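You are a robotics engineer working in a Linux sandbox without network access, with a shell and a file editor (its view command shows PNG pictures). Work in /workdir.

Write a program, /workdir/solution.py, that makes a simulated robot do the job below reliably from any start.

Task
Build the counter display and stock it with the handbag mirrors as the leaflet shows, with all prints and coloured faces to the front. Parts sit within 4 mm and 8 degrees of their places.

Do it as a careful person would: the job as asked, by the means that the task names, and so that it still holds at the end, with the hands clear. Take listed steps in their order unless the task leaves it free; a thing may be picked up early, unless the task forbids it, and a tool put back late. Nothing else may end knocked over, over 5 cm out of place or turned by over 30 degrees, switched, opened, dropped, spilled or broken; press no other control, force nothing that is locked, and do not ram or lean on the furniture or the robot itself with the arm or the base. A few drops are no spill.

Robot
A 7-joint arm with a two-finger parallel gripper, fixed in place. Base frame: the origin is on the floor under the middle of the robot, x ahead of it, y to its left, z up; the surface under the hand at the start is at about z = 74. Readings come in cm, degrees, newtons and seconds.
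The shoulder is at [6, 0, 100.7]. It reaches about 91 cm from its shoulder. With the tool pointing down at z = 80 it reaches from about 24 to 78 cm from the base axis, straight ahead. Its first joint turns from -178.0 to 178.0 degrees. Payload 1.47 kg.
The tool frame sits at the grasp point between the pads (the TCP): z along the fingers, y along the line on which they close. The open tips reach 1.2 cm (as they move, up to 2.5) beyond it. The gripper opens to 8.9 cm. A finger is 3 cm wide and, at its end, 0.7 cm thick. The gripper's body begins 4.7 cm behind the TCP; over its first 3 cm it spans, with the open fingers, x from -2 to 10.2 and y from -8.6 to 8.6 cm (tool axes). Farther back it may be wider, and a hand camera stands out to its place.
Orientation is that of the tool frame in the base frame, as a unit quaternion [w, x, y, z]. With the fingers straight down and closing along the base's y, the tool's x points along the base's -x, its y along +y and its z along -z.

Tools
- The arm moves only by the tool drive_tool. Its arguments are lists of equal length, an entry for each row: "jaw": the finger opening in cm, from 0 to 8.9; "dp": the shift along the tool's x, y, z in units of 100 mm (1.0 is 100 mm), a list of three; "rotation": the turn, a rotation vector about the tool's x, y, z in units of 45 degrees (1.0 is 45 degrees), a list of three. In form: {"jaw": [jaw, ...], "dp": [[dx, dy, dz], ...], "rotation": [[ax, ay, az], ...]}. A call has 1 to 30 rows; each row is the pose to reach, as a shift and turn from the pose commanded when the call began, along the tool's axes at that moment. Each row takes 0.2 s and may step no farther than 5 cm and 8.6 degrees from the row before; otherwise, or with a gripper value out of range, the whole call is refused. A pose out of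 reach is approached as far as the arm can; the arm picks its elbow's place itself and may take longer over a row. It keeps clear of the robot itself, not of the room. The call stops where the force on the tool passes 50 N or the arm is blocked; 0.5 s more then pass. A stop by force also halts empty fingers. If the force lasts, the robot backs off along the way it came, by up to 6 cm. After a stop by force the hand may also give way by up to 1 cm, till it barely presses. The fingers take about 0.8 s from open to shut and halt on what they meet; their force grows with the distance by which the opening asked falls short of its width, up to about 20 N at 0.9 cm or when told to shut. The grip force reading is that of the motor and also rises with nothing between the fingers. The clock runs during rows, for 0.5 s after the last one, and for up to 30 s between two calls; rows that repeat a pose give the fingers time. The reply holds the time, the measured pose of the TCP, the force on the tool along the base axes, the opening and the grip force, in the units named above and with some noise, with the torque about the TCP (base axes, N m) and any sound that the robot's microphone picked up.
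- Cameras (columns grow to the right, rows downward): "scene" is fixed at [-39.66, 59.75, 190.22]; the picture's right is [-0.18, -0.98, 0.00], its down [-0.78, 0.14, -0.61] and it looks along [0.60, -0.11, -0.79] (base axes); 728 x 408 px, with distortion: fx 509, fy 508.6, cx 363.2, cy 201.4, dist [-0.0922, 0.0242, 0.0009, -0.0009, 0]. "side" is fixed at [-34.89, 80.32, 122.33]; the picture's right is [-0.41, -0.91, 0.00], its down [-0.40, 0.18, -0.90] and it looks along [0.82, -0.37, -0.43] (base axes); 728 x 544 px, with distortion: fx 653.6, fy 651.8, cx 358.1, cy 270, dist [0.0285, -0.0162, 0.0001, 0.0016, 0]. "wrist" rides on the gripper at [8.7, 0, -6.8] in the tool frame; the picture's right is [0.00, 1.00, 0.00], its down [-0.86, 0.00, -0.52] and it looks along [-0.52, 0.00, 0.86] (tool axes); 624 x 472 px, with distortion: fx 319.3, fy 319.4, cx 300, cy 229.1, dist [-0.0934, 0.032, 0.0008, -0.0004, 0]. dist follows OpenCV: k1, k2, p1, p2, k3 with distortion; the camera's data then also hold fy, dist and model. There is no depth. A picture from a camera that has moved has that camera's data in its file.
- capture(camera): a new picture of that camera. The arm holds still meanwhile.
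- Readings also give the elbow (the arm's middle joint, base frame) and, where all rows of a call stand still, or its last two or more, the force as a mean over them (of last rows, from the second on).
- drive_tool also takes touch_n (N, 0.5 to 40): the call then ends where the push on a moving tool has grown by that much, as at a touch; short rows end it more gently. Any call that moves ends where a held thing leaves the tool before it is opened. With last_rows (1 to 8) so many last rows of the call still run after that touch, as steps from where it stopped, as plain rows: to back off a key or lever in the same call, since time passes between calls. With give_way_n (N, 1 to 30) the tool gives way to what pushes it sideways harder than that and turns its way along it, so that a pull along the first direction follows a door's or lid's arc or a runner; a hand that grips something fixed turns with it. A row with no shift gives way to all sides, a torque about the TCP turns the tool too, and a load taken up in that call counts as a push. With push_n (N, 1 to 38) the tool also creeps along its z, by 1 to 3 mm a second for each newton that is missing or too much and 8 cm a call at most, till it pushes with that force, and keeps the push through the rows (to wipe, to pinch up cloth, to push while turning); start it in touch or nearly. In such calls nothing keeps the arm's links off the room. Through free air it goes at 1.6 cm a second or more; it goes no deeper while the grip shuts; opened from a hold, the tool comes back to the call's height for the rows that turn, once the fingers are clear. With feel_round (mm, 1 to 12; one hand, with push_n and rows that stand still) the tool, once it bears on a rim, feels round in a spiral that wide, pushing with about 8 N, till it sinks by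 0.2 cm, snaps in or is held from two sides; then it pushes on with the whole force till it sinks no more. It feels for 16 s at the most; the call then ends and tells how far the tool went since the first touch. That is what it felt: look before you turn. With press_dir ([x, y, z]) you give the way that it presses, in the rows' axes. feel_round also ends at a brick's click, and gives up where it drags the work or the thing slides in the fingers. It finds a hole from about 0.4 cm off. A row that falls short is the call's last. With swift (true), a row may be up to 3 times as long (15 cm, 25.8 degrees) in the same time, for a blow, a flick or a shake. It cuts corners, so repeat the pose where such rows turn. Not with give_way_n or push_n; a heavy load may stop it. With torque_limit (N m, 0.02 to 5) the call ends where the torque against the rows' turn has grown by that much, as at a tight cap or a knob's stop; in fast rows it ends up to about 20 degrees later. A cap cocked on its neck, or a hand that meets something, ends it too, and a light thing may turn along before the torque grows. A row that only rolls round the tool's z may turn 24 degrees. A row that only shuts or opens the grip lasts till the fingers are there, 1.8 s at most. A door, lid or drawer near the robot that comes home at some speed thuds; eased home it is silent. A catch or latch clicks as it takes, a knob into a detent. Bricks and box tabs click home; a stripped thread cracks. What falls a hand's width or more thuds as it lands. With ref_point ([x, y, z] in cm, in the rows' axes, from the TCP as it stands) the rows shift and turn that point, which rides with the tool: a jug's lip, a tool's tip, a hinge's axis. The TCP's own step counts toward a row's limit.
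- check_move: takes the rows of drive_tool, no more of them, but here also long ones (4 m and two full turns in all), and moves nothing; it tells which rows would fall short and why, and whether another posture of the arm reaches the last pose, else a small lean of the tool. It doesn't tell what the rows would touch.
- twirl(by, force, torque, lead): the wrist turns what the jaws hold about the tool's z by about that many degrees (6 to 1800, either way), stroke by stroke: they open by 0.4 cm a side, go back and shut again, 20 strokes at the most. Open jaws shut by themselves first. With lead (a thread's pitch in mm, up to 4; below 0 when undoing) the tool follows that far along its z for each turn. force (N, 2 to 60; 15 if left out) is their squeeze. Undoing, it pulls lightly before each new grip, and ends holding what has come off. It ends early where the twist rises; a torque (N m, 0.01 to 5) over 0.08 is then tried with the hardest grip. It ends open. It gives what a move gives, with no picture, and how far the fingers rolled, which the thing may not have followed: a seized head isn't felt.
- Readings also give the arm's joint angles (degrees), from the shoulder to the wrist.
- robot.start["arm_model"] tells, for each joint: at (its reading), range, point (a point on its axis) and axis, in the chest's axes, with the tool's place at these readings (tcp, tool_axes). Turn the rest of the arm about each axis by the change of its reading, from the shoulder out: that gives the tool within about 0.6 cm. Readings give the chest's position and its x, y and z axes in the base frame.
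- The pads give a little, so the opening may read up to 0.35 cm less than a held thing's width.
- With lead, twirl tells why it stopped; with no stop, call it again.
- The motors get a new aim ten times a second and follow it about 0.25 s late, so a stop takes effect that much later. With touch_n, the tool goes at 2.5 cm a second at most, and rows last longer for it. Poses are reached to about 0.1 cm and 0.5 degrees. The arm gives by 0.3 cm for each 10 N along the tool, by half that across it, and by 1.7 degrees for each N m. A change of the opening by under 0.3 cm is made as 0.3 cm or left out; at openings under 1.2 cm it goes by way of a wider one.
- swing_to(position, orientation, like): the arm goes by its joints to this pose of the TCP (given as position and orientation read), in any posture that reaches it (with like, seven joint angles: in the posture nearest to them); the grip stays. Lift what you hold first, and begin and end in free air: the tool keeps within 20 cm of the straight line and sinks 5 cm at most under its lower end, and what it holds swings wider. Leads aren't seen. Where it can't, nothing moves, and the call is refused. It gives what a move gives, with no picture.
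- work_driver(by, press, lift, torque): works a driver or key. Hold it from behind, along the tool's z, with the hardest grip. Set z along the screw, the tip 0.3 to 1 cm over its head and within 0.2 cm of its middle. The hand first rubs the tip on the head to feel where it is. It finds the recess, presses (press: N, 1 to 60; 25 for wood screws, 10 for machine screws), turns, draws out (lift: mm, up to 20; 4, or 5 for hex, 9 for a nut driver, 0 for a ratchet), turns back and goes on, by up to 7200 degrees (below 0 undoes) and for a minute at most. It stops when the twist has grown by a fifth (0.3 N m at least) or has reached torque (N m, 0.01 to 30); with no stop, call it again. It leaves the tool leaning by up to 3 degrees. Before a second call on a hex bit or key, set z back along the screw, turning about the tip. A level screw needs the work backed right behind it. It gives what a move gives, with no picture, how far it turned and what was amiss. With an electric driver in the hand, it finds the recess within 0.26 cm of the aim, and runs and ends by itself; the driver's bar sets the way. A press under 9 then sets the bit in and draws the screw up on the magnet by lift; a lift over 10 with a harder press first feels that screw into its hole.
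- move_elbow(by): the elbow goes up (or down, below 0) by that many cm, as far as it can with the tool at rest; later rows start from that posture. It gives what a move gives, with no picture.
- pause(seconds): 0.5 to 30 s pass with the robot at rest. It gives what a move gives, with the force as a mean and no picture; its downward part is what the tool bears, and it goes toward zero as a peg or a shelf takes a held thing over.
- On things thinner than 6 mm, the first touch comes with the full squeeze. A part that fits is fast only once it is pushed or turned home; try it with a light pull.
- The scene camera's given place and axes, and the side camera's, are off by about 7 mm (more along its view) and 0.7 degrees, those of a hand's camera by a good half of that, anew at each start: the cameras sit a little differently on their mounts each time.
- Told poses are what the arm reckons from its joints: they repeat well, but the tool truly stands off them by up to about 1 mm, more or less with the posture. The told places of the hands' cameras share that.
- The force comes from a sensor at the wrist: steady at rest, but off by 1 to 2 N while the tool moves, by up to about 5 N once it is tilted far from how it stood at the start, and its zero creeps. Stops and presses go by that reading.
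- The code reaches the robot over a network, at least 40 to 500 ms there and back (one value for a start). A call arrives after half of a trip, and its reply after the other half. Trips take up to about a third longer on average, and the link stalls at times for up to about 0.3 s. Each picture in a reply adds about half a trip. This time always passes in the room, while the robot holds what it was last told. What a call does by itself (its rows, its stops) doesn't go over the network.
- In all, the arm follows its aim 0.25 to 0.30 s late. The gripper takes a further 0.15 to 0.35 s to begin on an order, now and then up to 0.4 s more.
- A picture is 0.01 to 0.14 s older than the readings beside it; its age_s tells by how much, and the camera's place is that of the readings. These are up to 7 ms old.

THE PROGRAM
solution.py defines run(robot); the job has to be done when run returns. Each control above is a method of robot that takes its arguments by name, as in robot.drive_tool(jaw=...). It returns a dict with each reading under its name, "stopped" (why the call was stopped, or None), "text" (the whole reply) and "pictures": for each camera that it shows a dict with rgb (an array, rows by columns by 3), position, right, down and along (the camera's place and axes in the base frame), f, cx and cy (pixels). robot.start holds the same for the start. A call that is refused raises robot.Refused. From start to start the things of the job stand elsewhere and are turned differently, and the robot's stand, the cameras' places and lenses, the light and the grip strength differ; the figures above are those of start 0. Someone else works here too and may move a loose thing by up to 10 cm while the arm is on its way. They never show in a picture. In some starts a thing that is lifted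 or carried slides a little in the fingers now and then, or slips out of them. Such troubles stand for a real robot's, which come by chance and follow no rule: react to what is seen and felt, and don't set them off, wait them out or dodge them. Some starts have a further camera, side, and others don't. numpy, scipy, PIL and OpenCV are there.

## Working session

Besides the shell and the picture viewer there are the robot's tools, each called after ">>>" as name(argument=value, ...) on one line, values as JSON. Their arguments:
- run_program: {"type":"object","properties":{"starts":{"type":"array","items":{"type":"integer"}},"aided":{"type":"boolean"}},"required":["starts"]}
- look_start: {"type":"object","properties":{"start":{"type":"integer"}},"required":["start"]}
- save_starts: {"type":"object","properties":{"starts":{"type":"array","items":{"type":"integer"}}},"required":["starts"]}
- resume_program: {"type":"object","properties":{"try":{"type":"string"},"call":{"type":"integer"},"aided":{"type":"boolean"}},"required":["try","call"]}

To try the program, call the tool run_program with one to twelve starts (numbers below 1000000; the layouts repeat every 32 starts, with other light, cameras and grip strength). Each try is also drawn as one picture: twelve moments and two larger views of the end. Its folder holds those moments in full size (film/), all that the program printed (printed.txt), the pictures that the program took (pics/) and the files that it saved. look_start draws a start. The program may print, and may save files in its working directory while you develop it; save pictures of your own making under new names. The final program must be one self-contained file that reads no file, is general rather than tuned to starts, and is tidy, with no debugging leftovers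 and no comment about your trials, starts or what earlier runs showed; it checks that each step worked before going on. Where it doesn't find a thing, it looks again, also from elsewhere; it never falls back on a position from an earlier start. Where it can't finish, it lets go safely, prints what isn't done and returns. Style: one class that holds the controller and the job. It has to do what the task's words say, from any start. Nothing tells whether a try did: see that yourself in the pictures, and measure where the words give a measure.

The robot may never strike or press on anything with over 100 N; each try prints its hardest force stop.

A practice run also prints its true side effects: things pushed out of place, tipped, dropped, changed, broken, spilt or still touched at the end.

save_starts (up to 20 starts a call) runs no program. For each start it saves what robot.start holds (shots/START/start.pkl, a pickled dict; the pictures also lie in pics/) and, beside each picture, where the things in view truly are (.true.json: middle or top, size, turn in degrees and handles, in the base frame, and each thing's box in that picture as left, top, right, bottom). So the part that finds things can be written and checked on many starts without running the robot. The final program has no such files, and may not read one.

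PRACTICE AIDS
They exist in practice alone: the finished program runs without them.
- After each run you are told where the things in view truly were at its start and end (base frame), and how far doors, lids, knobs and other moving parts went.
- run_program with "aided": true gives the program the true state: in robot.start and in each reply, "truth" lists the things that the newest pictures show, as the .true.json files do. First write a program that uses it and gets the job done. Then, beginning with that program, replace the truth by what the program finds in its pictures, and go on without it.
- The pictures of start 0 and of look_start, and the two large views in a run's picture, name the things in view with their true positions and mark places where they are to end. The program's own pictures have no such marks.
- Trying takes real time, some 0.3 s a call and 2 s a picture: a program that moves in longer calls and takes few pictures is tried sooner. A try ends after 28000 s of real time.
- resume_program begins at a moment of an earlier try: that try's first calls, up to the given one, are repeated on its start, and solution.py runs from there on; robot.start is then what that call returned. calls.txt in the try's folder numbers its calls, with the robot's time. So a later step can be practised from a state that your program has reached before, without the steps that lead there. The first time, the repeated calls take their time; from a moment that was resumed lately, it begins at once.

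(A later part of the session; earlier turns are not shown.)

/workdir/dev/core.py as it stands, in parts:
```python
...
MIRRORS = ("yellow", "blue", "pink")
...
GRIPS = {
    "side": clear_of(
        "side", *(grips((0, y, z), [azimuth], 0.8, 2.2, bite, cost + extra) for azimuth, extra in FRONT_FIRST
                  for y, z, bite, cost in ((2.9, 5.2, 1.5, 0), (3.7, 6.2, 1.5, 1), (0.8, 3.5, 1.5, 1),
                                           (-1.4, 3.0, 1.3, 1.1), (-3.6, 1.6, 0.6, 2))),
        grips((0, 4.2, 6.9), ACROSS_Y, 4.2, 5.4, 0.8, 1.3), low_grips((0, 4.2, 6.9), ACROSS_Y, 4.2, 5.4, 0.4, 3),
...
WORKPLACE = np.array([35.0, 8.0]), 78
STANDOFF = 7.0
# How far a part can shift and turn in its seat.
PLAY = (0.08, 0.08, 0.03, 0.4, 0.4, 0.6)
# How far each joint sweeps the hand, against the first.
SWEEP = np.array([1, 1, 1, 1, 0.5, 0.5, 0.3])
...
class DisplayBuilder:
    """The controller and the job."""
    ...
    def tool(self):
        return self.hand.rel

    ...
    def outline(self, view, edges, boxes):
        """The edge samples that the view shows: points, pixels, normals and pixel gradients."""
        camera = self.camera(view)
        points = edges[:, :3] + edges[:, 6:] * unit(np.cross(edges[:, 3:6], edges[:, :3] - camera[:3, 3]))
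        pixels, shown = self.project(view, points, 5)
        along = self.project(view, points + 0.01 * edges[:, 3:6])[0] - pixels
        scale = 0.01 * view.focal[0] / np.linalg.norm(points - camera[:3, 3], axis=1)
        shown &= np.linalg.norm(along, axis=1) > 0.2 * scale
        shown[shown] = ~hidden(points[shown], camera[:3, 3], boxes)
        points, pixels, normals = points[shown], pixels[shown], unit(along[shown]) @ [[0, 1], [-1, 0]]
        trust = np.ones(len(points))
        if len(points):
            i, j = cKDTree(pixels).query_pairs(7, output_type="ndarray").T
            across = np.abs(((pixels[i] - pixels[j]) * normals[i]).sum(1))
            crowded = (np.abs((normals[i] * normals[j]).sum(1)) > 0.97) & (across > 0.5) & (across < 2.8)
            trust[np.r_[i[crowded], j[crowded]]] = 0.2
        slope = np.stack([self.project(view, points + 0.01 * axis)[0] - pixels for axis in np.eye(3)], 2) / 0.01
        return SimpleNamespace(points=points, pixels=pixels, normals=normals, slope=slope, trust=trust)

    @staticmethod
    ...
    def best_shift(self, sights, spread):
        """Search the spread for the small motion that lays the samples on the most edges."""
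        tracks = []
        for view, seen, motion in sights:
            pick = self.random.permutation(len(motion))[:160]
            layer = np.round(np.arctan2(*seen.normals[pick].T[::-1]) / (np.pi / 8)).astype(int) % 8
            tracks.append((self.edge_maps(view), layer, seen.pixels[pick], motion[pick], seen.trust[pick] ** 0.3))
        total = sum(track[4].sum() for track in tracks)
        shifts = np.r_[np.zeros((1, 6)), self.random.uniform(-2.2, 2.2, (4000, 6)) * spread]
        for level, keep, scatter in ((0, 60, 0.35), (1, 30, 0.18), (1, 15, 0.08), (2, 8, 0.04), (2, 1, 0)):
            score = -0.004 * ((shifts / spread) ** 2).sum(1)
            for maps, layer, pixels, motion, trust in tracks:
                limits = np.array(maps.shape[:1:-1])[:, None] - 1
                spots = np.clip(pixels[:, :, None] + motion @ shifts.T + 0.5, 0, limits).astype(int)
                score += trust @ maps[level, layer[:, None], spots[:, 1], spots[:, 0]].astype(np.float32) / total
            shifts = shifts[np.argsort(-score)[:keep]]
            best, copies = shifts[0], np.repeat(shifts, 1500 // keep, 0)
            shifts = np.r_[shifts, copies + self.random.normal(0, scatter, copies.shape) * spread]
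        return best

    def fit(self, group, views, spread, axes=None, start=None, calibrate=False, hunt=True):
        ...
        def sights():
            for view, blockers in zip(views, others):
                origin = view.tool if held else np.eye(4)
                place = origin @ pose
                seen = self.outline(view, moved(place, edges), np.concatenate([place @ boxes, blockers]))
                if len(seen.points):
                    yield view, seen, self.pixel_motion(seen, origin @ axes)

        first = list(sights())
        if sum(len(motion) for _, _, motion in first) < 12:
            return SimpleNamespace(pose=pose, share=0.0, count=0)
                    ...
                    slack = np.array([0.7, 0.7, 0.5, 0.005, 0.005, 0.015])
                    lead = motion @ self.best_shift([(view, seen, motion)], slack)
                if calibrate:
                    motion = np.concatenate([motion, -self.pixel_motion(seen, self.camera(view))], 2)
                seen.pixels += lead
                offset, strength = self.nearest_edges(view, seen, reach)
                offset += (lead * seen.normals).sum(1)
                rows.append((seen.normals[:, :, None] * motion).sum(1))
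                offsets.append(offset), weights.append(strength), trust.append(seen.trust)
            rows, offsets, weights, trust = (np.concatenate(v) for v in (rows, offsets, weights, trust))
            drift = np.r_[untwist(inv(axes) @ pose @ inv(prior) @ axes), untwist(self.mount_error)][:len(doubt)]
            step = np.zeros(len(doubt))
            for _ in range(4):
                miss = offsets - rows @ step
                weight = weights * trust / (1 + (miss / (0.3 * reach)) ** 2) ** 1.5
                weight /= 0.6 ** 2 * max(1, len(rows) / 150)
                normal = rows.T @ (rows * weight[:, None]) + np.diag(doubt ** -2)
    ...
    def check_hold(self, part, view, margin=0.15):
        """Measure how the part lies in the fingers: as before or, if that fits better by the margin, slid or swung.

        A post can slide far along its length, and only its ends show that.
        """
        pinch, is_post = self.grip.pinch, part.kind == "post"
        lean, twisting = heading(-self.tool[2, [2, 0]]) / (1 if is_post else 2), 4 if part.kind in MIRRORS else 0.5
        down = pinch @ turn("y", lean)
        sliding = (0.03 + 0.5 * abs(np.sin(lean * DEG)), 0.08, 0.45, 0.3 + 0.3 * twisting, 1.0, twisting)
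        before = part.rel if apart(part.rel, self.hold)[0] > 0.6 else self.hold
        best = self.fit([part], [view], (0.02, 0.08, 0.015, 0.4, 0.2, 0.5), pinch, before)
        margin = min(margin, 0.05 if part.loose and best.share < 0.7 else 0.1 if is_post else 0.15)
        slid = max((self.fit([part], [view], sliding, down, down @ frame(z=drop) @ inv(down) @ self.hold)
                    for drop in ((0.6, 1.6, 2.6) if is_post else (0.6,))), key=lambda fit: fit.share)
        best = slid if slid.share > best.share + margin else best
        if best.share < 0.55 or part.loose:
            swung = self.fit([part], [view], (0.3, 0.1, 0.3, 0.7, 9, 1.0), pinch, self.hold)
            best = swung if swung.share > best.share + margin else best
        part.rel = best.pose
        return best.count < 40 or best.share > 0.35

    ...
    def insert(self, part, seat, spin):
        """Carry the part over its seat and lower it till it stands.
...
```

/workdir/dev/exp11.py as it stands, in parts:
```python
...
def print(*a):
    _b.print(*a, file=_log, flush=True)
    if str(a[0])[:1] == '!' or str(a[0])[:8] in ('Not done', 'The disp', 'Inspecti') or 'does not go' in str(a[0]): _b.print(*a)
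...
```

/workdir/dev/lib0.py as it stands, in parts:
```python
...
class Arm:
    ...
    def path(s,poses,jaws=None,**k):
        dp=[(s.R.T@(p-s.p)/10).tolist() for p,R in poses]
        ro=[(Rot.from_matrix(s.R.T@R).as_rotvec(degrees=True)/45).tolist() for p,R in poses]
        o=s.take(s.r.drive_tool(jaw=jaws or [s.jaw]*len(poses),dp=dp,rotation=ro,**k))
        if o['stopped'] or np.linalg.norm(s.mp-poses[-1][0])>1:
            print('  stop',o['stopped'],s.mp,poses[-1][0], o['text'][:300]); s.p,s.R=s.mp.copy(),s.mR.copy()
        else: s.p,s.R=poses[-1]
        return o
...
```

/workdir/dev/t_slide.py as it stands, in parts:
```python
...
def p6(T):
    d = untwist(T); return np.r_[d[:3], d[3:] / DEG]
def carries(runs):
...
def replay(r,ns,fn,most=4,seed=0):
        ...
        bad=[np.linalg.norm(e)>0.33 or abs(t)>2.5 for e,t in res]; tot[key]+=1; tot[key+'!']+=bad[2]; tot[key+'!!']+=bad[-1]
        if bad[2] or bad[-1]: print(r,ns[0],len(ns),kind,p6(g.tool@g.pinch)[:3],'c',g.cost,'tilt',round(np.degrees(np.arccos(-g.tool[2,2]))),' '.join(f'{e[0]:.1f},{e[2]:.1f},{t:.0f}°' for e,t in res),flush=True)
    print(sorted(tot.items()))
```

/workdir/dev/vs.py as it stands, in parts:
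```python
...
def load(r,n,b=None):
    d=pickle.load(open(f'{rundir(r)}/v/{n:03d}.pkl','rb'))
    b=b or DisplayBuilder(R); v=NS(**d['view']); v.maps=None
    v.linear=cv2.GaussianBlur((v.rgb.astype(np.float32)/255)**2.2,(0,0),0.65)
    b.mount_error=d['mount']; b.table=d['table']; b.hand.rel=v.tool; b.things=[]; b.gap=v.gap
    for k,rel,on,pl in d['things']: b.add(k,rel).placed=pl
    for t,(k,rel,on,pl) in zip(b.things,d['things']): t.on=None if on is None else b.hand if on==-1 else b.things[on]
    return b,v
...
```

```bash
cd /workdir/dev; cat exp11.py; cat hooks.py | head -80; cat vs.py; time python3 t_slide.py 042 "side ticket header post"
```

```text
import builtins as _b, sys as _s
_log = open('log.txt', 'w')
def print(*a):
    _b.print(*a, file=_log, flush=True)
    if str(a[0])[:1] == '!' or str(a[0])[:8] in ('Not done', 'The disp', 'Inspecti') or 'does not go' in str(a[0]): _b.print(*a)
class Slide(Dev):
    """every first grip is higher than the program believes"""
    move = None
    def pick(self, move):
        self.move = move if not hasattr(move.part, 'slid') and not move.part.loose else None
        move.part.slid = True
        try: super().pick(move)
        finally: self.move = None
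    def set_jaw(self, o):
        if o == 0 and self.move:
            part, g = self.move.part, self.move.grip
            if not hasattr(self, 'rng'): self.rng = np.random.default_rng(int(abs(self.base.rel[0, 3]) * 1000))
            y = (g.tool @ g.pinch)[1, 3]
            most = {'side': 2.8 if 2 < y < 3.2 else 2.2 if 3.2 < y < 4 else 1.2 if y > 4 else 0.5, 'step': 1.0, 'post': 2.6, 'ticket': 1.3, 'header': 2.0}.get(part.kind, 1.2)
            s = most * self.rng.uniform(0.5, 1)
            print(f'  SLIDE {part.kind} {s:.2f}')
            self.glide(frame(z=s) @ self.aim, 1.0)
            self.put(part, frame(z=s) @ self.pose(part), part.on)
        super().set_jaw(o)
    def list_seats(self):
        super().list_seats(); self.stages = self.stages[:4] + [self.stages[4][:2], self.stages[6][:1]]; self.seats = sum(self.stages, [])
    def inspect(self):
        if any(s.part for s in self.stages[-1]): super().inspect()
def run(robot):
    b = Slide(robot); b.run(); print('! t', b.last['t'], 'views', b.nv)


# ======== development hooks
import pickle, time, os
np.set_printoptions(precision=3, suppress=True, linewidth=170)
def p6(T):
    d = untwist(T); return np.round(np.r_[d[:3], d[3:] / DEG], 2).tolist()
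MID = {'side': 3.85, 'step': 0.9, 'post': 9.65, 'ticket': 1.6, 'header': 2.75}
class Spy:
    def __init__(s, robot, b): s._r, s._b = robot, b
    def __getattr__(s, k): return getattr(s._r, k)
    def capture(s, **k):
        s._b.shot = s._r.capture(**k); return s._b.shot
    def swing_to(s, **k):
        q0, t0 = np.round(s._b.joints / DEG).tolist(), s._b.last['t']
        try: r = s._r.swing_to(**k)
        except s._r.Refused as e:
            print('   swing REFUSED', str(e)[:200], q0, np.round(k['like']).tolist(), np.round(s._b.tool[:3, 3]).tolist(), np.round(k['position']).tolist()); raise
        d = np.abs(np.array(r['joint angles']) - k['like']).max()
        if d > 6 or r['t'] - t0 > 7: print('   swing OFF', round(d), 'dt', round(r['t'] - t0, 1), q0, np.round(k['like']).tolist(), np.round(r['joint angles']).tolist())
        return r
class Dev(DisplayBuilder):
    nv = 0
    def __init__(self, robot):
        super().__init__(robot); self.robot = Spy(robot, self)
    def take_reply(self, r):
        self.last = r; self.force = np.array(r.get("mean force", r["ft_force"]))
        extra = [l for l in r['text'].split('\n') if l.split(':')[0] not in r or 'sound' in l.split(':')[0] or 'heard' in l]
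        if extra or r['stopped']: print('   reply t', r['t'], (r['stopped'] or '')[:70], extra)
        return super().take_reply(r)
    def glide(self, goal, pace=3.0, **o):
        r = super().glide(goal, pace, **o)
        if ('touch_n' in o or 'push_n' in o) and getattr(self, 'verbose', 1): print('     glide', pace, o, 'err', p6(frame(*(self.tool[:3,3]-goal[:3,3])) @ twist(np.r_[0,0,0,untwist(self.tool @ inv(goal))[3:]])), 'F', self.force)
        return r
    def plan_for(self, seat):
        t0 = time.time(); p = super().plan_for(seat)
        if p is None: return p
        G = p.start.pose @ p.grip.tool; E = p.end.pose @ p.grip.tool
        print(f" plan {p.part.kind} -> {p.end.name} cost {p.cost:.2f} pinch {p6(p.grip.tool @ p.grip.pinch)[:3]} w {p.grip.width} gcost {p.grip.cost} look {np.round(p.grip.tool[:3,0],2)} z {np.round(p.grip.tool[:3,2],2)} worldz {np.round(G[:3,2],2)} -> {np.round(E[:3,2],2)} open {p.grip.opening} {time.time()-t0:.1f}s")
        return p
    def drag(self, part, tool, shift):
        print(f"  nudge {part.kind} {np.round(shift, 1).tolist()} from {np.round(self.middle(part), 1).tolist()} tilt {np.arccos(min(1, -tool[2, 2])) / DEG:.0f}"); super().drag(part, tool, shift)
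    def fill(self, seat):
        print('\n==', seat.name, 't', self.last['t']); super().fill(seat)
    def inspect(self):
        print('\n== inspect', 't', self.last['t']); super().inspect()
    def search(self, thing, views, centre, radius):
        q = getattr(self, 'quiet', 0); self.quiet = 1; t0 = time.time(); r = super().search(thing, views, centre, radius); self.quiet = q
        print(f"  search {thing.kind} r {radius} v{[v.n for v in views]} share {r.share:.2f} n {r.count} {p6(r.pose)} {time.time()-t0:.1f}s {self.true_off(thing, r.pose, views)}"); return r
    def true_off(self, thing, pose, views):
        T = [t for v in views for t in (getattr(v, 'truth', None) or [])]
        if not T: return ''
        c = apply(pose, [0, 0, MID.get(thing.kind, 3.0)]); t = min(T, key=lambda t: np.linalg.norm(c - t['centre']))
        return f"TRUE {t['name']} off {np.round(t['centre'] - c, 2)} tilt {t['tilt']} vs {np.arccos(min(1, pose[2, 2])) / DEG:.0f}"
    def right_way_round(self, thing, views):
        self.quiet = 1; r = super().right_way_round(thing, views); self.quiet = 0
        print(f"  found? {thing.kind} v{[v.n for v in views]} share {r.share:.2f} n {r.count} {p6(r.pose)} {self.true_off(thing, r.pose, views)}"); return r
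    def set_jaw(self, o):
        super().set_jaw(o)
        if o == 0: print('     shut', self.gap, self.last['grip_force'], self.force)
    def insert(self, part, seat, spin):
        super().insert(part, seat, spin); print('     seated', p6(inv(self.seat_pose(seat) @ spin) @ self.pose(part)))
    def snap(self):
        v = super().snap(); rep = self.shot; v.n = self.nv; self.nv += 1
        T = rep.get('truth'); T = v.truth = T if T is None or isinstance(T, list) else T['things']
        if T and self.riders(self.hand):
            p = self.riders(self.hand)[0]; c = apply(self.pose(p), [0, 0, MID.get(p.kind, 3.0)])
            t = min(T, key=lambda t: np.linalg.norm(c - t['centre']))
            print(f"     TRUTH v{v.n} {t['name']} off(tool axes) {np.round((t['centre'] - c) @ self.tool[:3, :3], 2)} dz {t['centre'][2] - c[2]:.2f} tilt {t['tilt']} vs {np.arccos(min(1, self.pose(p)[2, 2])) / DEG:.0f} yaw {(t['yaw'] - heading(self.pose(p)[:, 0]) + 90) % 180 - 90:.0f} gap {self.gap}")
        os.makedirs('v', exist_ok=True)
        ix = lambda t: None if t is None else -1 if t is self.hand else [i for i, u in enumerate(self.things) if u is t][0]
        pickle.dump(dict(view={k: x for k, x in vars(v).items() if k not in ('linear', 'maps')}, mount=self.mount_error, table=self.table, t=self.last['t'],
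                         things=[(t.kind, t.rel, ix(t.on), t.placed) for t in self.things]), open(f'v/{v.n:03d}.pkl', 'wb'))
        return v
    def fit(self, group, views, spread, axes=None, start=None, calibrate=False, hunt=True):
        t0 = time.time(); th = group[0]
        before = start if start is not None else th.rel if th.on is self.hand else self.pose(th)
        r = super().fit(group, views, spread, axes, start, calibrate, hunt)
        ax = before if axes is None else axes
        if getattr(self, 'quiet', 0): return r
"""contact sheet of a run's saved views: vs.py RUN "[ids]" [cols] [scale] [overlay]"""
import sys, glob, pickle, numpy as np, cv2
sys.path.insert(0,'/workdir/dev'); sys.path.insert(0,'/workdir/tmp')
import core as C
from core import *
from types import SimpleNamespace as NS
class R:
    start=pickle.load(open('/workdir/shots/16/start.pkl','rb'))
def rundir(r):
    r=str(r).split('_'); return sorted(glob.glob(f'/workdir/runs/{int(r[0]):03d}_start'+(r[1] if len(r)>1 else '*')))[0]
def load(r,n,b=None):
    d=pickle.load(open(f'{rundir(r)}/v/{n:03d}.pkl','rb'))
    b=b or DisplayBuilder(R); v=NS(**d['view']); v.maps=None
    v.linear=cv2.GaussianBlur((v.rgb.astype(np.float32)/255)**2.2,(0,0),0.65)
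    b.mount_error=d['mount']; b.table=d['table']; b.hand.rel=v.tool; b.things=[]; b.gap=v.gap
    for k,rel,on,pl in d['things']: b.add(k,rel).placed=pl
    for t,(k,rel,on,pl) in zip(b.things,d['things']): t.on=None if on is None else b.hand if on==-1 else b.things[on]
    return b,v
def draw(b,v,sc=1,things=None,crop=None):
    im=v.rgb; x0=y0=0
    if crop is not None: x0,y0,x1,y1=crop; im=im[y0:y1,x0:x1]
    im=cv2.resize(im,None,fx=sc,fy=sc,interpolation=cv2.INTER_CUBIC if sc>1 else cv2.INTER_AREA)
    for t in (b.things if things is None else things):
        P=b.pose(t); s=b.outline(v,moved(P,t.model.edges),np.concatenate([P@grown(t.model.boxes,-.015),b.blockers(v,[t])]))
        for p in s.pixels: cv2.circle(im,tuple((((p-[x0,y0]+.5)*sc-.5)*16).astype(int).tolist()),12 if sc>1.5 else 6,(0,255,0),-1,cv2.LINE_AA,4)
    return im
def sheet(ims,cols,path='/workdir/tmp/a.png'):
    h=max(i.shape[0] for i in ims); w=max(i.shape[1] for i in ims)
    S=np.zeros((h*((len(ims)+cols-1)//cols),w*cols,3),np.uint8)
    for k,i in enumerate(ims): S[k//cols*h:k//cols*h+i.shape[0],k%cols*w:k%cols*w+i.shape[1]]=i
    cv2.imwrite(path,S[...,::-1])
if __name__=='__main__':
    a=sys.argv; ids=list(eval(a[2])); cols=int(a[3]) if len(a)>3 else 3; sc=float(a[4]) if len(a)>4 else 1; ov=int(a[5]) if len(a)>5 else 0
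    crop=eval(a[6]) if len(a)>6 else None
    ims=[]
    for n in ids:
        b,v=load(a[1],n); im=draw(b,v,sc,None if ov else [],crop); im=np.ascontiguousarray(im)
        cv2.putText(im,str(n),(5,18),0,.6,(255,0,0),2); ims.append(im)
    sheet(ims,cols)
def ortho(b,v,P,x0,x1,y0,y1,res=60,grid=True):
    """plane z=0 of P"""
    X,Y=np.meshgrid(np.arange(x0,x1,1/res),np.arange(y1,y0,-1/res))
    px,ok=b.project(v,apply(P,np.stack([X,Y,0*X],-1)))
    im=cv2.remap(v.rgb,px.astype(np.float32),None,cv2.INTER_CUBIC); im[~ok]=0
    im=(255*(im/255.)**.7).astype(np.uint8)
    if grid:
        for x in np.arange(np.ceil(x0*2)/2,x1,.5):
            for y in np.arange(np.ceil(y0*2)/2,y1,.5): cv2.circle(im,(int(round((x-x0)*res)),int(round((y1-y)*res))),2 if x%1==0 and y%1==0 else 1,(0,255,0) if x*y else (255,0,0),-1)
    return im
042_258 15 12 side [0.  2.9 5.2] c 0 tilt 20 0.3,0.8,-10° 0.2,0.8,-6° 0.2,0.7,-6° 0.3,-0.1,-0°
042_258 60 3 post [ 0.   0.  14.4] c 0.0 tilt 10 -0.1,0.5,-0° -0.2,0.4,-1° -0.2,0.5,-1°
042_258 80 3 header [0.   0.   2.75] c 3.0 tilt 90 0.2,0.2,-0° -0.0,0.0,-0° 0.3,0.2,-0°
042_260 15 66 side [0.  2.9 5.2] c 0 tilt 20 0.3,0.8,-1° 0.3,0.8,1° 0.3,0.8,1° 0.5,0.6,-0°
042_260 84 11 side [0.  2.9 5.2] c 0 tilt 0 0.1,-0.1,-1° 0.0,0.4,2° 0.0,0.4,2° 0.0,0.4,2°
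042_260 145 24 ticket [0.   0.   2.25] c 0.0 tilt 0 -0.0,1.3,-0° 0.0,1.3,-0° -0.0,1.3,1° -0.0,0.5,-0°
042_260 172 4 ticket [0.   0.   2.25] c 0.0 tilt 0 0.1,0.0,0° 0.0,0.6,0° 0.1,0.5,1° 0.1,0.1,0°
042_269 15 22 side [0.  2.9 5.2] c 0 tilt 20 0.9,2.1,-1° 0.8,2.1,1° 0.8,2.1,-0° 0.5,0.6,-0°
042_275 15 66 side [0.  2.9 5.2] c 0 tilt 20 0.2,0.8,-0° 0.3,0.8,1° 0.3,0.8,0° 0.4,0.8,1°
042_275 84 15 side [0.  2.9 5.2] c 0 tilt 0 1.3,0.1,-1° 1.2,0.1,0° 1.3,0.1,-0° 0.6,0.3,1°
042_275 144 3 header [0.  0.  4.2] c 0.0 tilt 20 -0.0,-0.3,-2° -0.1,-0.4,2° -0.1,-0.4,2°
[('header', 9), ('header!', np.int64(2)), ('header!!', np.int64(2)), ('post', 16), ('post!', np.int64(1)), ('post!!', np.int64(1)), ('side', 19), ('side!', np.int64(6)), ('side!!', np.int64(6)), ('ticket', 10), ('ticket!', np.int64(2)), ('ticket!!', np.int64(1))]
real	0m45.096s
user	0m53.555s
sys	0m1.986s
```

```bash
cd /workdir; python3 dev/vs.py 042_260 "[15,17]" 2 1.4 1; cp tmp/a.png tmp/a1.png; python3 dev/vs.py 042_275 "[84,86]" 2 1.4 1; cp tmp/a.png tmp/a2.png; python3 -c "
import cv2,numpy as np
a=cv2.imread('tmp/a1.png');b=cv2.imread('tmp/a2.png');cv2.imwrite('tmp/a.png',np.vstack([a,b]))"; grep -n "SLIDE side" runs/042_start*/log.txt
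```

```text
runs/042_start256/log.txt:37:  SLIDE side 2.63
runs/042_start256/log.txt:112:  SLIDE side 0.90
runs/042_start258/log.txt:37:  SLIDE side 1.80
runs/042_start258/log.txt:144:  SLIDE side 1.45
runs/042_start260/log.txt:36:  SLIDE side 2.02
runs/042_start260/log.txt:625:  SLIDE side 0.97
runs/042_start264/log.txt:37:  SLIDE side 2.45
runs/042_start264/log.txt:86:  SLIDE side 0.46
runs/042_start267/log.txt:36:  SLIDE side 1.66
runs/042_start267/log.txt:74:  SLIDE side 1.95
runs/042_start269/log.txt:37:  SLIDE side 2.32
runs/042_start269/log.txt:264:  SLIDE side 1.99
runs/042_start275/log.txt:37:  SLIDE side 2.39
runs/042_start275/log.txt:705:  SLIDE side 1.68
runs/042_start278/log.txt:37:  SLIDE side 1.83
runs/042_start278/log.txt:132:  SLIDE side 1.44
```

View /workdir/tmp/a.png

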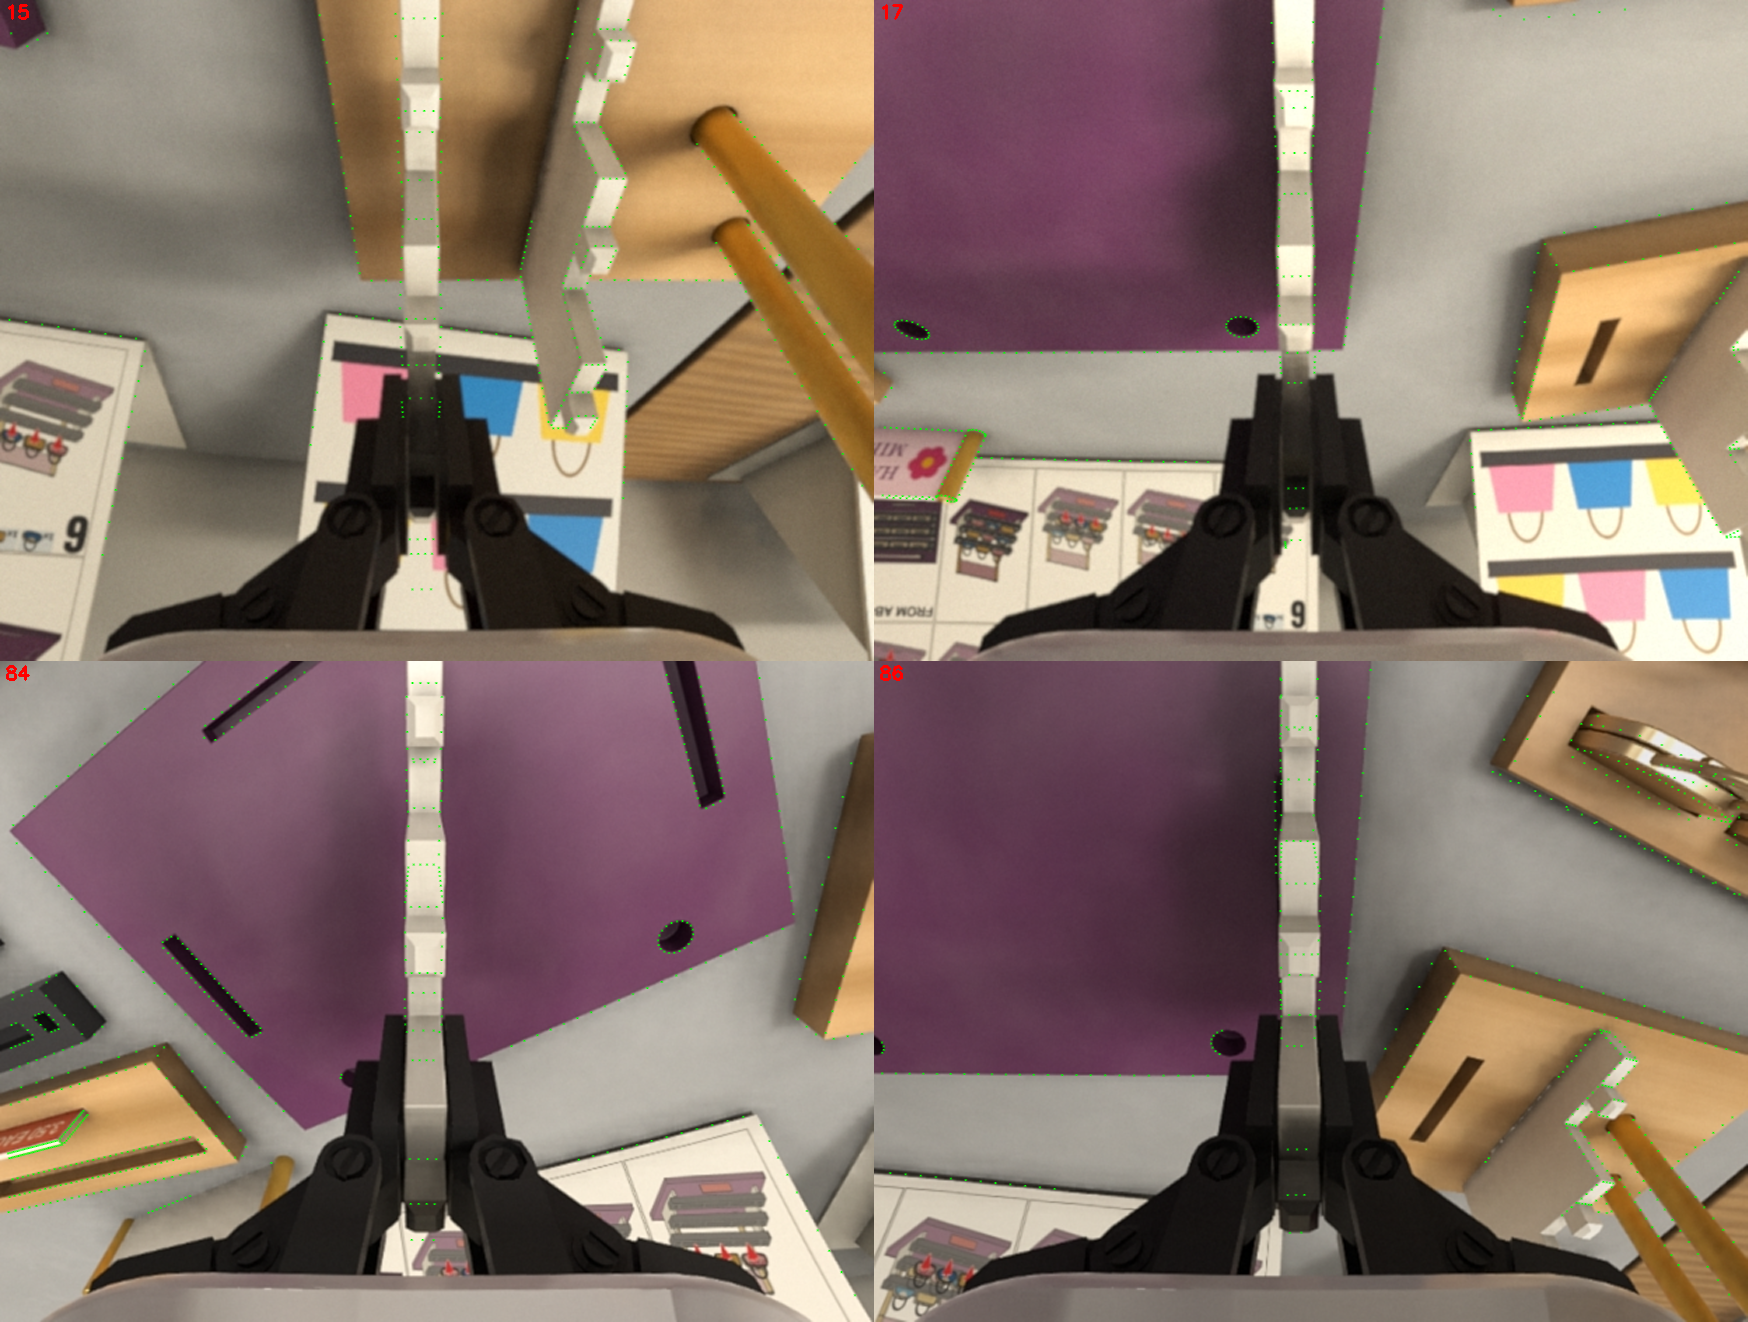

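```bash
cd /workdir/dev; cp core.py core_042.py
ls -d ../runs/*/v | sed 's/.*runs\///; s/_start.*//' | uniq -c | tr '\n' ' '
python3 - <<'E'
import glob,pickle
for r in ['017','019','020','022','024','025','027','028','031','032','033','035','036','037','038','039','040','041','042']:
    ds=sorted(glob.glob(f'/workdir/runs/{r}_start*'))
    if not ds: continue
    fs=sorted(glob.glob(ds[0]+'/v/*.pkl'))
    if not fs: print(r,len(ds),'no v'); continue
    d=pickle.load(open(fs[min(15,len(fs)-1)],'rb')); print(r,len(ds),'truth' if d['view'].get('truth') else '-', len(fs))
E
ls ../tmp/carries*
```

```text
      1 009       1 010       1 012       1 013      10 014       6 015       8 016      12 017       6 018       6 019       6 020       4 022       6 023       6 024       6 025      12 026       1 028      12 029       2 031       6 032       6 033       8 042 017 12 truth 121
019 6 truth 97
020 6 truth 284
022 4 truth 165
024 6 truth 281
025 6 truth 270
027 12 no v
028 1 - 125
031 2 - 131
032 6 truth 172
033 6 truth 167
035 1 no v
036 1 no v
037 1 no v
038 1 no v
039 1 no v
040 1 no v
041 1 no v
042 8 truth 107
../tmp/carries_042.pkl
```

```bash
cd /workdir/dev; cat > t_sl2.py <<'E'
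"""t_sl2.py MODULE RUNS KINDS : replay check_hold with a whole module; 2 procs"""
import sys, importlib
sys.path.insert(0,'/workdir/dev')
M=importlib.import_module(sys.argv[1]); sys.modules['core']=M
import os; os.environ['OMP_NUM_THREADS']='1'
from t_slide import *
cv2.setNumThreads(1)
from multiprocessing import Pool
def job(a):
    r,kind,ns=a
    try: g,res=replay(r,ns,M.DisplayBuilder.check_hold)
    except Exception as e: return r,kind,ns,None,repr(e)
    return r,kind,ns,g,res
if __name__=='__main__':
    kinds=sys.argv[3].split() if len(sys.argv)>3 and sys.argv[3] else list(GRIPS)
    jobs=[c for run in sys.argv[2].split() for c in carries(run) if c[1] in kinds and len(c[2])>=3]
    tot=Counter(); errs={}
    with Pool(2) as P:
        for r,kind,ns,g,res in P.imap(job,jobs):
            if g is None: print(r,kind,res); continue
            key='mirror' if kind in MIRRORS else kind
            if key=='mirror' and min(np.linalg.norm(e) for e,t in res)>2.5: continue
            bad=[bool(np.linalg.norm(e)>0.33 or abs(t)>2.5) for e,t in res]; tot[key]+=1; tot[key+'!']+=bad[2]; tot[key+'!!']+=bad[-1]
            errs.setdefault(key,[]).append(np.linalg.norm(res[2][0]))
            if bad[2] or bad[-1]: print(r,ns[0],len(ns),kind,p6(g.tool@g.pinch)[:3],'c',g.cost,'tilt',round(np.degrees(np.arccos(-g.tool[2,2]))),' '.join(f'{e[0]:.1f},{e[2]:.1f},{t:.0f}°' for e,t in res),flush=True)
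    for k in sorted(errs): print(k,'n',tot[k],'bad',tot[k+'!'],tot[k+'!!'],'median',round(float(np.median(errs[k])),3),'p80',round(float(np.percentile(errs[k],80)),3))
E
export OMP_NUM_THREADS=1 OPENBLAS_NUM_THREADS=1; time python3 t_sl2.py core_042 "020 022 024 025 032 033" "side ticket header post"
```

```text
020_7 64 3 header [0.  0.  4.2] c 0.0 tilt 0 0.1,-0.0,-0° 0.0,0.1,-0° -0.1,-0.3,-0°
022_3 80 21 post [0. 0. 7.] c 2.3999999999999995 tilt 55 2.4,1.7,0° 2.4,1.6,179° 2.4,1.6,178° 2.4,1.8,178°
022_6 93 3 post [ 0.   0.  14.4] c 0.0 tilt 60 0.1,-0.0,0° 0.3,-0.3,-1° 0.2,-0.2,-0°
024_200 137 3 header [0.  0.  4.2] c 0.0 tilt 0 -0.0,-0.2,-0° 0.1,-0.2,-0° 0.0,-0.4,-1°
024_203 129 3 post [0. 0. 7.] c 2.3999999999999995 tilt 110 0.0,0.4,-2° -0.2,0.4,-1° -0.1,0.4,-2°
024_203 181 7 header [0.  0.  4.2] c 0.0 tilt 0 0.1,-0.3,-1° 0.0,-0.3,-1° 0.0,-0.3,-0° -0.0,-0.2,-2°
024_205 82 51 post [ 0.  0. 13.] c 3.6000000000000005 tilt 45 2.1,2.1,0° 2.0,2.0,180° 2.0,2.0,178° 2.1,2.1,176°
025_206 25 3 side [0.  3.7 6.2] c 3 tilt 0 0.0,-0.1,0° -0.1,0.7,3° -0.0,0.7,-4°
025_206 142 3 header [0.  0.  4.2] c 0.0 tilt 0 -0.0,-0.1,-0° -0.0,0.6,0° 0.0,0.7,0°
032_209 22 6 side [0.  3.7 6.2] c 3 tilt 0 -0.0,-0.1,-0° 0.1,0.3,3° 0.1,0.3,3° -0.1,0.1,0°
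032_209 71 4 ticket [0.  0.  2.4] c 0.7 tilt 0 -0.0,-0.1,-1° 0.0,0.5,-0° -0.0,0.4,-0° -0.0,0.0,-0°
032_211 63 3 header [0.  0.  4.2] c 0.0 tilt 20 0.1,-0.4,-1° -0.0,-0.4,-0° 0.0,-0.4,-0°
032_213 15 6 side [0.  3.7 6.2] c 3 tilt 0 -0.2,-0.0,-1° -0.1,0.5,3° -0.1,0.4,4° -0.1,-0.1,3°
032_213 214 14 header [0.  0.  4.2] c 0.0 tilt 10 0.2,0.0,-0° 0.2,0.0,1° 0.1,0.0,1° 0.1,-0.4,-0°
header n 44 bad 5 5 median 0.15 p80 0.244
post n 76 bad 4 4 median 0.145 p80 0.213
side n 66 bad 3 2 median 0.101 p80 0.183
ticket n 40 bad 1 0 median 0.102 p80 0.172
real	1m42.855s
user	2m33.139s
sys	0m10.306s
```

```bash
cd /workdir/dev; cp core_042.py ca.py; python3 - <<'E'
s=open('ca.py').read()
s=s.replace("""        return SimpleNamespace(points=points, pixels=pixels, normals=normals, slope=slope, trust=trust)
""","""        return SimpleNamespace(points=points, pixels=pixels, normals=normals, slope=slope, trust=trust,
                               say=np.ones(len(points)))
""")
s=s.replace("""seen.pixels[pick], motion[pick], seen.trust[pick] ** 0.3))""","""seen.pixels[pick], motion[pick],
                           (seen.trust ** 0.3 * seen.say)[pick]))""")
s=s.replace("""                if len(seen.points):
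                    yield view""","""                if len(seen.points):
                    if held:
                        seen.say = 1 / np.maximum(((seen.normals @ seen.normals.T) ** 2 > 0.6).mean(1), FLOOR)
                        seen.say /= seen.say.mean()
                    yield view""")
s=s.replace("trust.append(seen.trust)","trust.append(seen.trust * seen.say)")
s=s.replace("for drop in ((0.6, 1.6, 2.6) if is_post else (0.6,)))","for drop in DROPS.get(part.kind, (0.6,)))")
s=s.replace("STANDOFF = 7.0\n","STANDOFF = 7.0\nFLOOR = 0.15\nDROPS = {'side': (0.6, 1.6, 2.6), 'post': (0.6, 1.6, 2.6), 'header': (0.6, 1.6), 'ticket': (0.4, 1.1)}\n")
open('ca.py','w').write(s)
E
export OMP_NUM_THREADS=1 OPENBLAS_NUM_THREADS=1; time python3 t_sl2.py ca "042" "side ticket header post"; time python3 t_sl2.py ca "020 022 024 025 032 033" "side ticket header post"
```

```text
042_258 60 3 post [ 0.   0.  14.4] c 0.0 tilt 10 -0.1,0.5,-0° -0.2,0.4,-1° -0.2,0.5,-1°
042_258 80 3 header [0.   0.   2.75] c 3.0 tilt 90 0.3,0.2,0° -0.0,0.0,-0° 0.4,0.3,0°
042_264 77 3 header [0.  0.  4.2] c 0.0 tilt 0 -0.1,-0.3,-1° 0.0,-0.5,-0° 0.0,-0.4,-0°
042_275 84 15 side [0.  2.9 5.2] c 0 tilt 0 1.3,0.1,-1° 1.2,0.1,0° 1.3,0.1,0° 0.6,0.3,1°
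042_275 144 3 header [0.  0.  4.2] c 0.0 tilt 20 -0.0,-0.3,-2° -0.1,-0.4,2° -0.1,-0.4,2°
header n 9 bad 3 3 median 0.241 p80 0.419
post n 16 bad 1 1 median 0.135 p80 0.186
side n 19 bad 1 1 median 0.083 p80 0.137
ticket n 10 bad 0 0 median 0.087 p80 0.147
022_3 80 21 post [0. 0. 7.] c 2.3999999999999995 tilt 55 2.4,1.7,0° 2.4,1.6,179° 2.5,1.6,178° 0.2,0.2,178°
022_6 93 3 post [ 0.   0.  14.4] c 0.0 tilt 60 0.1,-0.0,0° 0.3,-0.3,-1° 0.3,-0.2,-0°
024_200 137 3 header [0.  0.  4.2] c 0.0 tilt 0 -0.1,-0.3,-2° 0.0,-0.5,-1° 0.0,-0.4,-1°
024_203 129 3 post [0. 0. 7.] c 2.3999999999999995 tilt 110 0.0,0.4,-2° -0.2,0.4,-1° -0.1,0.4,-2°
024_203 181 7 header [0.  0.  4.2] c 0.0 tilt 0 0.4,-0.1,-7° 0.3,-0.1,-3° 0.3,-0.1,-2° 0.2,-0.3,-5°
024_205 82 51 post [ 0.  0. 13.] c 3.6000000000000005 tilt 45 2.1,2.1,-0° 2.0,2.0,180° 2.0,2.0,178° 2.1,2.1,176°
025_206 25 3 side [0.  3.7 6.2] c 3 tilt 0 0.0,-0.1,0° 0.0,-0.7,3° 0.1,-0.7,-5°
025_206 142 3 header [0.  0.  4.2] c 0.0 tilt 0 -0.0,-0.1,-0° -0.1,0.6,0° -0.0,0.7,0°
032_209 78 3 header [0.  0.  4.2] c 0.0 tilt 10 0.1,-0.1,-0° 0.0,-0.3,-1° 0.1,-0.3,-1°
032_211 63 3 header [0.  0.  4.2] c 0.0 tilt 20 0.1,-0.4,-1° -0.0,-0.4,-0° 0.0,-0.4,-0°
032_213 15 6 side [0.  3.7 6.2] c 3 tilt 0 -0.2,-0.0,-1° -0.0,0.5,3° -0.1,0.4,3° -0.0,-0.5,2°
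032_213 214 14 header [0.  0.  4.2] c 0.0 tilt 10 0.2,0.0,0° 0.1,0.0,0° 0.1,0.0,1° 0.0,-0.3,-1°
033_217 73 3 header [0.  0.  4.2] c 0.0 tilt 0 -0.2,-0.1,-1° 0.1,-0.1,-0° 0.0,-0.2,-3°
header n 44 bad 5 7 median 0.135 p80 0.194
post n 76 bad 4 4 median 0.153 p80 0.213
side n 66 bad 2 2 median 0.095 p80 0.175
ticket n 40 bad 0 0 median 0.099 p80 0.155
real	0m22.536s
user	0m41.188s
sys	0m1.803s

real	1m33.387s
user	2m54.467s
sys	0m7.819s
```

```bash
cd /workdir; sed -n 700,730p runs/042_start275/log.txt | cut -c1-220; grep -n "TRUTH v1[5-9] \|TRUTH v2[0-5] " runs/042_start258/log.txt | head -8| cut -c1-200
```

```text
   fit parts rack+3 v[100] share 0.80 n 476 d [-0.08, -0.03, 0.08, -0.06, 0.32, 0.14] 0.2s
   fit side+0 v[100] share 0.88 n 144 d [0.0, 0.01, -0.05, 0.26, 0.02, 0.03] 0.0s
     glide 0.5 {'touch_n': 6} err [-0.04, -0.03, 0.01, -0.03, -0.1, -0.02] F [ 0.  -0.6  0.1]
   fit parts rack+3 v[101] share 0.86 n 275 d [-0.0, -0.01, -0.01, 0.05, 0.03, -0.02] 0.1s
   fit side+0 v[101] share 0.87 n 143 d [-0.01, 0.01, 0.02, 0.04, 0.12, 0.03] 0.1s
  SLIDE side 1.68
     shut 0.79 27.6 [ 0.36 -0.74  0.12]
     TRUTH v102 stepped side off(tool axes) [-0.19 -0.07  1.65] dz -1.65 tilt 0 vs 0 yaw -0 gap 0.79
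   fit side*+0 v[102] share 0.32 n 109 d [-0.03, -0.0, -0.01, 0.0, -0.03, -0.22] 0.1s
   fit side*+0 v[102] share 0.81 n 114 d [-0.05, 0.04, 1.07, -0.06, -0.44, -0.16] 0.0s
     TRUTH v103 stepped side off(tool axes) [ 0.01 -0.15  0.01] dz -0.01 tilt 1 vs 0 yaw -0 gap 0.79
   fit base+1 v[103] share 0.86 n 144 d [-0.0, -0.03, -0.01, -0.06, -0.09, -0.08] 0.1s
   fit side*+0 v[103] share 0.84 n 114 d [-0.01, -0.0, 0.0, 0.01, 0.01, -0.08] 0.0s
   fit side*+0 v[103] share 0.85 n 114 d [-0.05, 0.03, 1.08, -0.03, -0.34, -0.21] 0.0s
     glide 0.5 {'touch_n': 8} err [0.01, 0.01, -0.03, -0.03, 0.27, 0.01] F [ 0.5 -0.5  0. ]
     TRUTH v104 stepped side off(tool axes) [ 0.   -0.14 -0.01] dz 0.01 tilt 1 vs 0 yaw 0 gap 0.79
   fit base+1 v[104] share 0.92 n 79 d [0.06, -0.01, 0.01, 0.04, 0.09, 0.09] 0.1s
   fit side*+0 v[104] share 0.88 n 114 d [-0.0, 0.0, 0.0, 0.01, 0.02, 0.02] 0.0s
   fit side*+0 v[104] share 0.87 n 114 d [-0.03, 0.03, 1.01, -0.03, -0.67, -0.18] 0.0s
     glide 0.5 {'touch_n': 8} err [-0.0, -0.06, -0.0, -0.03, 0.27, 0.01] F [ 0.4 -0.7 -0.3]
   reply t 577.2 stopped in row 19: the force on the tool changed by as much as was ask []
     glide 0.1 {'touch_n': 5} err [0.08, 0.01, 0.87, 0.07, 0.07, 0.01] F [ 0.4 -0.2  1. ]
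     seated [0.05, 0.1, 0.05, 0.02, -0.01, -0.1]
   fit base+2 v[105] share 0.88 n 331 d [0.01, 0.0, -0.03, 0.05, 0.29, 0.1] 0.1s
   fit side+0 v[105] share 0.94 n 153 d [0.01, 0.04, -0.03, 0.28, -0.08, -0.35] 0.0s
   fit side+0 v[105] share 0.93 n 150 d [0.01, 0.01, -0.02, 0.03, -0.08, -0.06] 0.0s
   fit side+0 v[105] share 0.93 n 148 d [0.02, 0.01, -0.04, -0.04, -0.22, -0.12] 0.0s

== bottom step t 580.5
 plan step -> bottom step cost 0.83 pinch [0.0, 0.0, 1.0] w 3.6 gcost 0.0 look [ 1. -0. -0.] z [-0.  0. -1.] worldz [ 0. -0. -1.] -> [-0.  0. -1.] open 5.2 0.2s
   fit step+0 v[106] share 0.92 n 199 d [0.02, 0.01, -0.01, 0.01, 0.01, -0.12] 0.1s
39:     TRUTH v15 stepped side off(tool axes) [0.79 0.01 1.74] dz -1.90 tilt 0 vs 1 yaw -0 gap 0.8
43:     TRUTH v16 stepped side off(tool axes) [ 0.49 -0.11  0.72] dz -0.84 tilt 2 vs 0 yaw 0 gap 0.8
49:     TRUTH v17 stepped side off(tool axes) [ 0.5  -0.05  0.62] dz -0.75 tilt 2 vs 1 yaw -1 gap 0.8
58:     TRUTH v18 stepped side off(tool axes) [0.52 0.01 0.61] dz -0.74 tilt 2 vs 0 yaw -1 gap 0.8
67:     TRUTH v19 stepped side off(tool axes) [ 0.31 -0.04 -0.06] dz -0.05 tilt 0 vs 0 yaw 0 gap 0.8
75:     TRUTH v20 stepped side off(tool axes) [ 0.28  0.03 -0.04] dz -0.06 tilt 0 vs 0 yaw 0 gap 0.8
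83:     TRUTH v21 stepped side off(tool axes) [ 0.31 -0.03 -0.01] dz -0.10 tilt 0 vs 0 yaw 0 gap 0.8
91:     TRUTH v22 stepped side off(tool axes) [ 0.27 -0.02 -0.04] dz -0.06 tilt 0 vs 0 yaw 0 gap 0.8
```

```bash
cd /workdir/dev; sed 's/^FLOOR = 0.15/FLOOR = 0.3/' ca.py > cb.py
export OMP_NUM_THREADS=1 OPENBLAS_NUM_THREADS=1; python3 t_sl2.py cb "042 024 025 032 033" "side ticket header" | cut -c1-150; echo; python3 t_sl2.py core_042 "042 025 032 033" "step pink blue yellow" | cut -c1-150; echo;  python3 t_sl2.py ca "042 025 032 033" "step pink blue yellow" | cut -c1-150
```

```text
042_258 80 3 header [0.   0.   2.75] c 3.0 tilt 90 0.2,0.2,-0° 0.0,0.0,-0° 0.4,0.3,-0°
042_260 179 3 header [0.  0.  4.2] c 0.0 tilt 0 0.0,-0.4,-1° -0.0,-0.4,-1° 0.0,-0.3,-1°
042_275 84 15 side [0.  2.9 5.2] c 0 tilt 0 1.3,0.1,-1° 1.2,0.1,0° 1.3,0.1,0° 0.6,0.3,1°
042_275 144 3 header [0.  0.  4.2] c 0.0 tilt 20 -0.0,-0.3,-2° -0.1,-0.4,2° -0.1,-0.4,2°
024_200 137 3 header [0.  0.  4.2] c 0.0 tilt 0 -0.0,-0.2,-0° 0.0,-0.5,-1° 0.0,-0.4,-1°
024_203 181 7 header [0.  0.  4.2] c 0.0 tilt 0 0.1,-0.3,-1° 0.0,-0.3,-1° 0.0,-0.4,-0° 0.1,-0.5,-7°
025_206 25 3 side [0.  3.7 6.2] c 3 tilt 0 0.0,-0.1,0° 0.0,-0.7,3° 0.1,-0.7,-5°
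032_209 71 4 ticket [0.  0.  2.4] c 0.7 tilt 0 -0.0,-0.1,-1° 0.0,0.5,-0° -0.0,0.4,-0° -0.0,0.0,-0°
032_210 93 3 header [0.  0.  4.2] c 0.0 tilt 20 -0.1,-0.4,-1° -0.1,-0.6,-0° -0.1,-0.6,-1°
032_211 63 3 header [0.  0.  4.2] c 0.0 tilt 20 0.1,-0.4,-1° -0.0,-0.4,-0° 0.0,-0.4,-0°
032_213 15 6 side [0.  3.7 6.2] c 3 tilt 0 -0.2,-0.0,-1° -0.0,0.5,3° -0.1,0.4,3° -0.0,-0.5,2°
032_213 214 14 header [0.  0.  4.2] c 0.0 tilt 10 0.2,0.0,0° 0.1,0.0,1° 0.1,0.0,1° 0.1,-0.4,-0°
header n 44 bad 7 8 median 0.153 p80 0.24
side n 67 bad 3 3 median 0.106 p80 0.18
ticket n 36 bad 1 0 median 0.095 p80 0.183

025_200 201 4 pink [0.   0.25 4.6 ] c 3.5 tilt 45 0.0,-0.1,-0° 0.1,-0.1,1° -0.0,-0.0,1° 0.1,-0.1,-3°
025_206 176 5 yellow [0.   0.25 4.7 ] c 2 tilt 50 -0.2,0.4,-1° -0.3,0.3,-0° -0.2,0.3,-1° -0.3,0.3,-1°
025_206 218 10 blue [0.   0.25 4.6 ] c 2.8 tilt 35 -0.1,-0.0,-6° -0.2,0.1,2° 0.0,-0.1,-4° 0.0,-0.1,-4°
025_208 149 8 yellow [0.   0.25 4.7 ] c 2 tilt 0 0.1,0.3,-11° -0.1,0.2,2° -0.0,0.2,2° -0.1,0.2,3°
025_208 217 3 yellow [0.   0.25 4.7 ] c 2 tilt 50 0.2,0.7,-5° 0.3,-0.1,5° 0.1,-0.2,3°
mirror n 142 bad 3 5 median 0.13 p80 0.182
step n 78 bad 0 0 median 0.121 p80 0.167

042_269 132 3 pink [0.   0.25 4.6 ] c 2.8 tilt 0 0.1,-0.0,-3° -0.0,-0.0,-0° -0.2,0.4,-2°
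025_200 201 4 pink [0.   0.25 4.6 ] c 3.5 tilt 45 -0.1,0.0,-1° 0.1,-0.1,1° -0.0,-0.0,1° 0.1,-0.1,-3°
025_206 176 5 yellow [0.   0.25 4.7 ] c 2 tilt 50 -0.2,0.4,-1° -0.3,0.3,-0° -0.2,0.3,-1° -0.3,0.3,-1°
025_206 218 10 blue [0.   0.25 4.6 ] c 2.8 tilt 35 -0.1,-0.1,-6° -0.2,0.1,2° 0.0,-0.1,-4° 0.0,-0.1,-4°
025_208 149 8 yellow [0.   0.25 4.7 ] c 2 tilt 0 -0.2,0.3,-3° -0.2,0.4,3° -0.2,0.3,2° -0.2,0.3,3°
025_208 217 3 yellow [0.   0.25 4.7 ] c 2 tilt 50 0.2,0.7,-5° 0.1,0.6,5° 0.1,-0.2,3°
mirror n 142 bad 5 6 median 0.131 p80 0.182
step n 78 bad 0 0 median 0.12 p80 0.165
```

```bash
cd /workdir/dev; cat t_side.py | head -50; cat ../runs/034_start162/printed.txt | head -20; grep -n "left the tool\|slid" ../runs/034_start162/calls.txt | head
```

```text
from tr import *
import core as C
ALL=GRIPS['side']
for s in eval(sys.argv[1]):
    b,_=builder(s); from_truth(b,s); o=f'{s:2d} '
    b.area=np.array([t.rel[:2,3] for t in b.things if t.on is None]); b.list_seats()
    for seat in b.seats[:2]:
        GRIPS['side']=ALL; p=b.plan_for(seat); part=p.part
        key=lambda g:(round((g.tool@g.pinch)[1,3],1), g.width, int(np.sign(round(g.tool[1,0]*g.tool[2,2]*-1 + g.tool[1,2]*g.tool[2,0],2))), g.cost)
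        for k in sorted({key(g) for g in ALL if g.cost<3.2}):
            GRIPS['side']=[g for g in ALL if key(g)==k]
            m=b.plan_move(part,[b.station(seat,np.eye(4))])
            o+=f'{k[0]}/{k[3]}:'+(f'{m.cost-m.grip.cost:.1f}({np.degrees(np.arccos(-m.grip.tool[2,2])):.0f}) ' if m else 'X ')
        o+='\n   '
        b.put(part,b.seat_pose(seat),b.base); part.placed=True; seat.part=part
    print(o.rstrip(),flush=True)
Right side: the side does not go in.
Right side: the side does not go in.
Right side: the side does not go in.
Right side: the side does not go in.
Price ticket: the ticket slipped out of the fingers.
The display is built and stocked.
```

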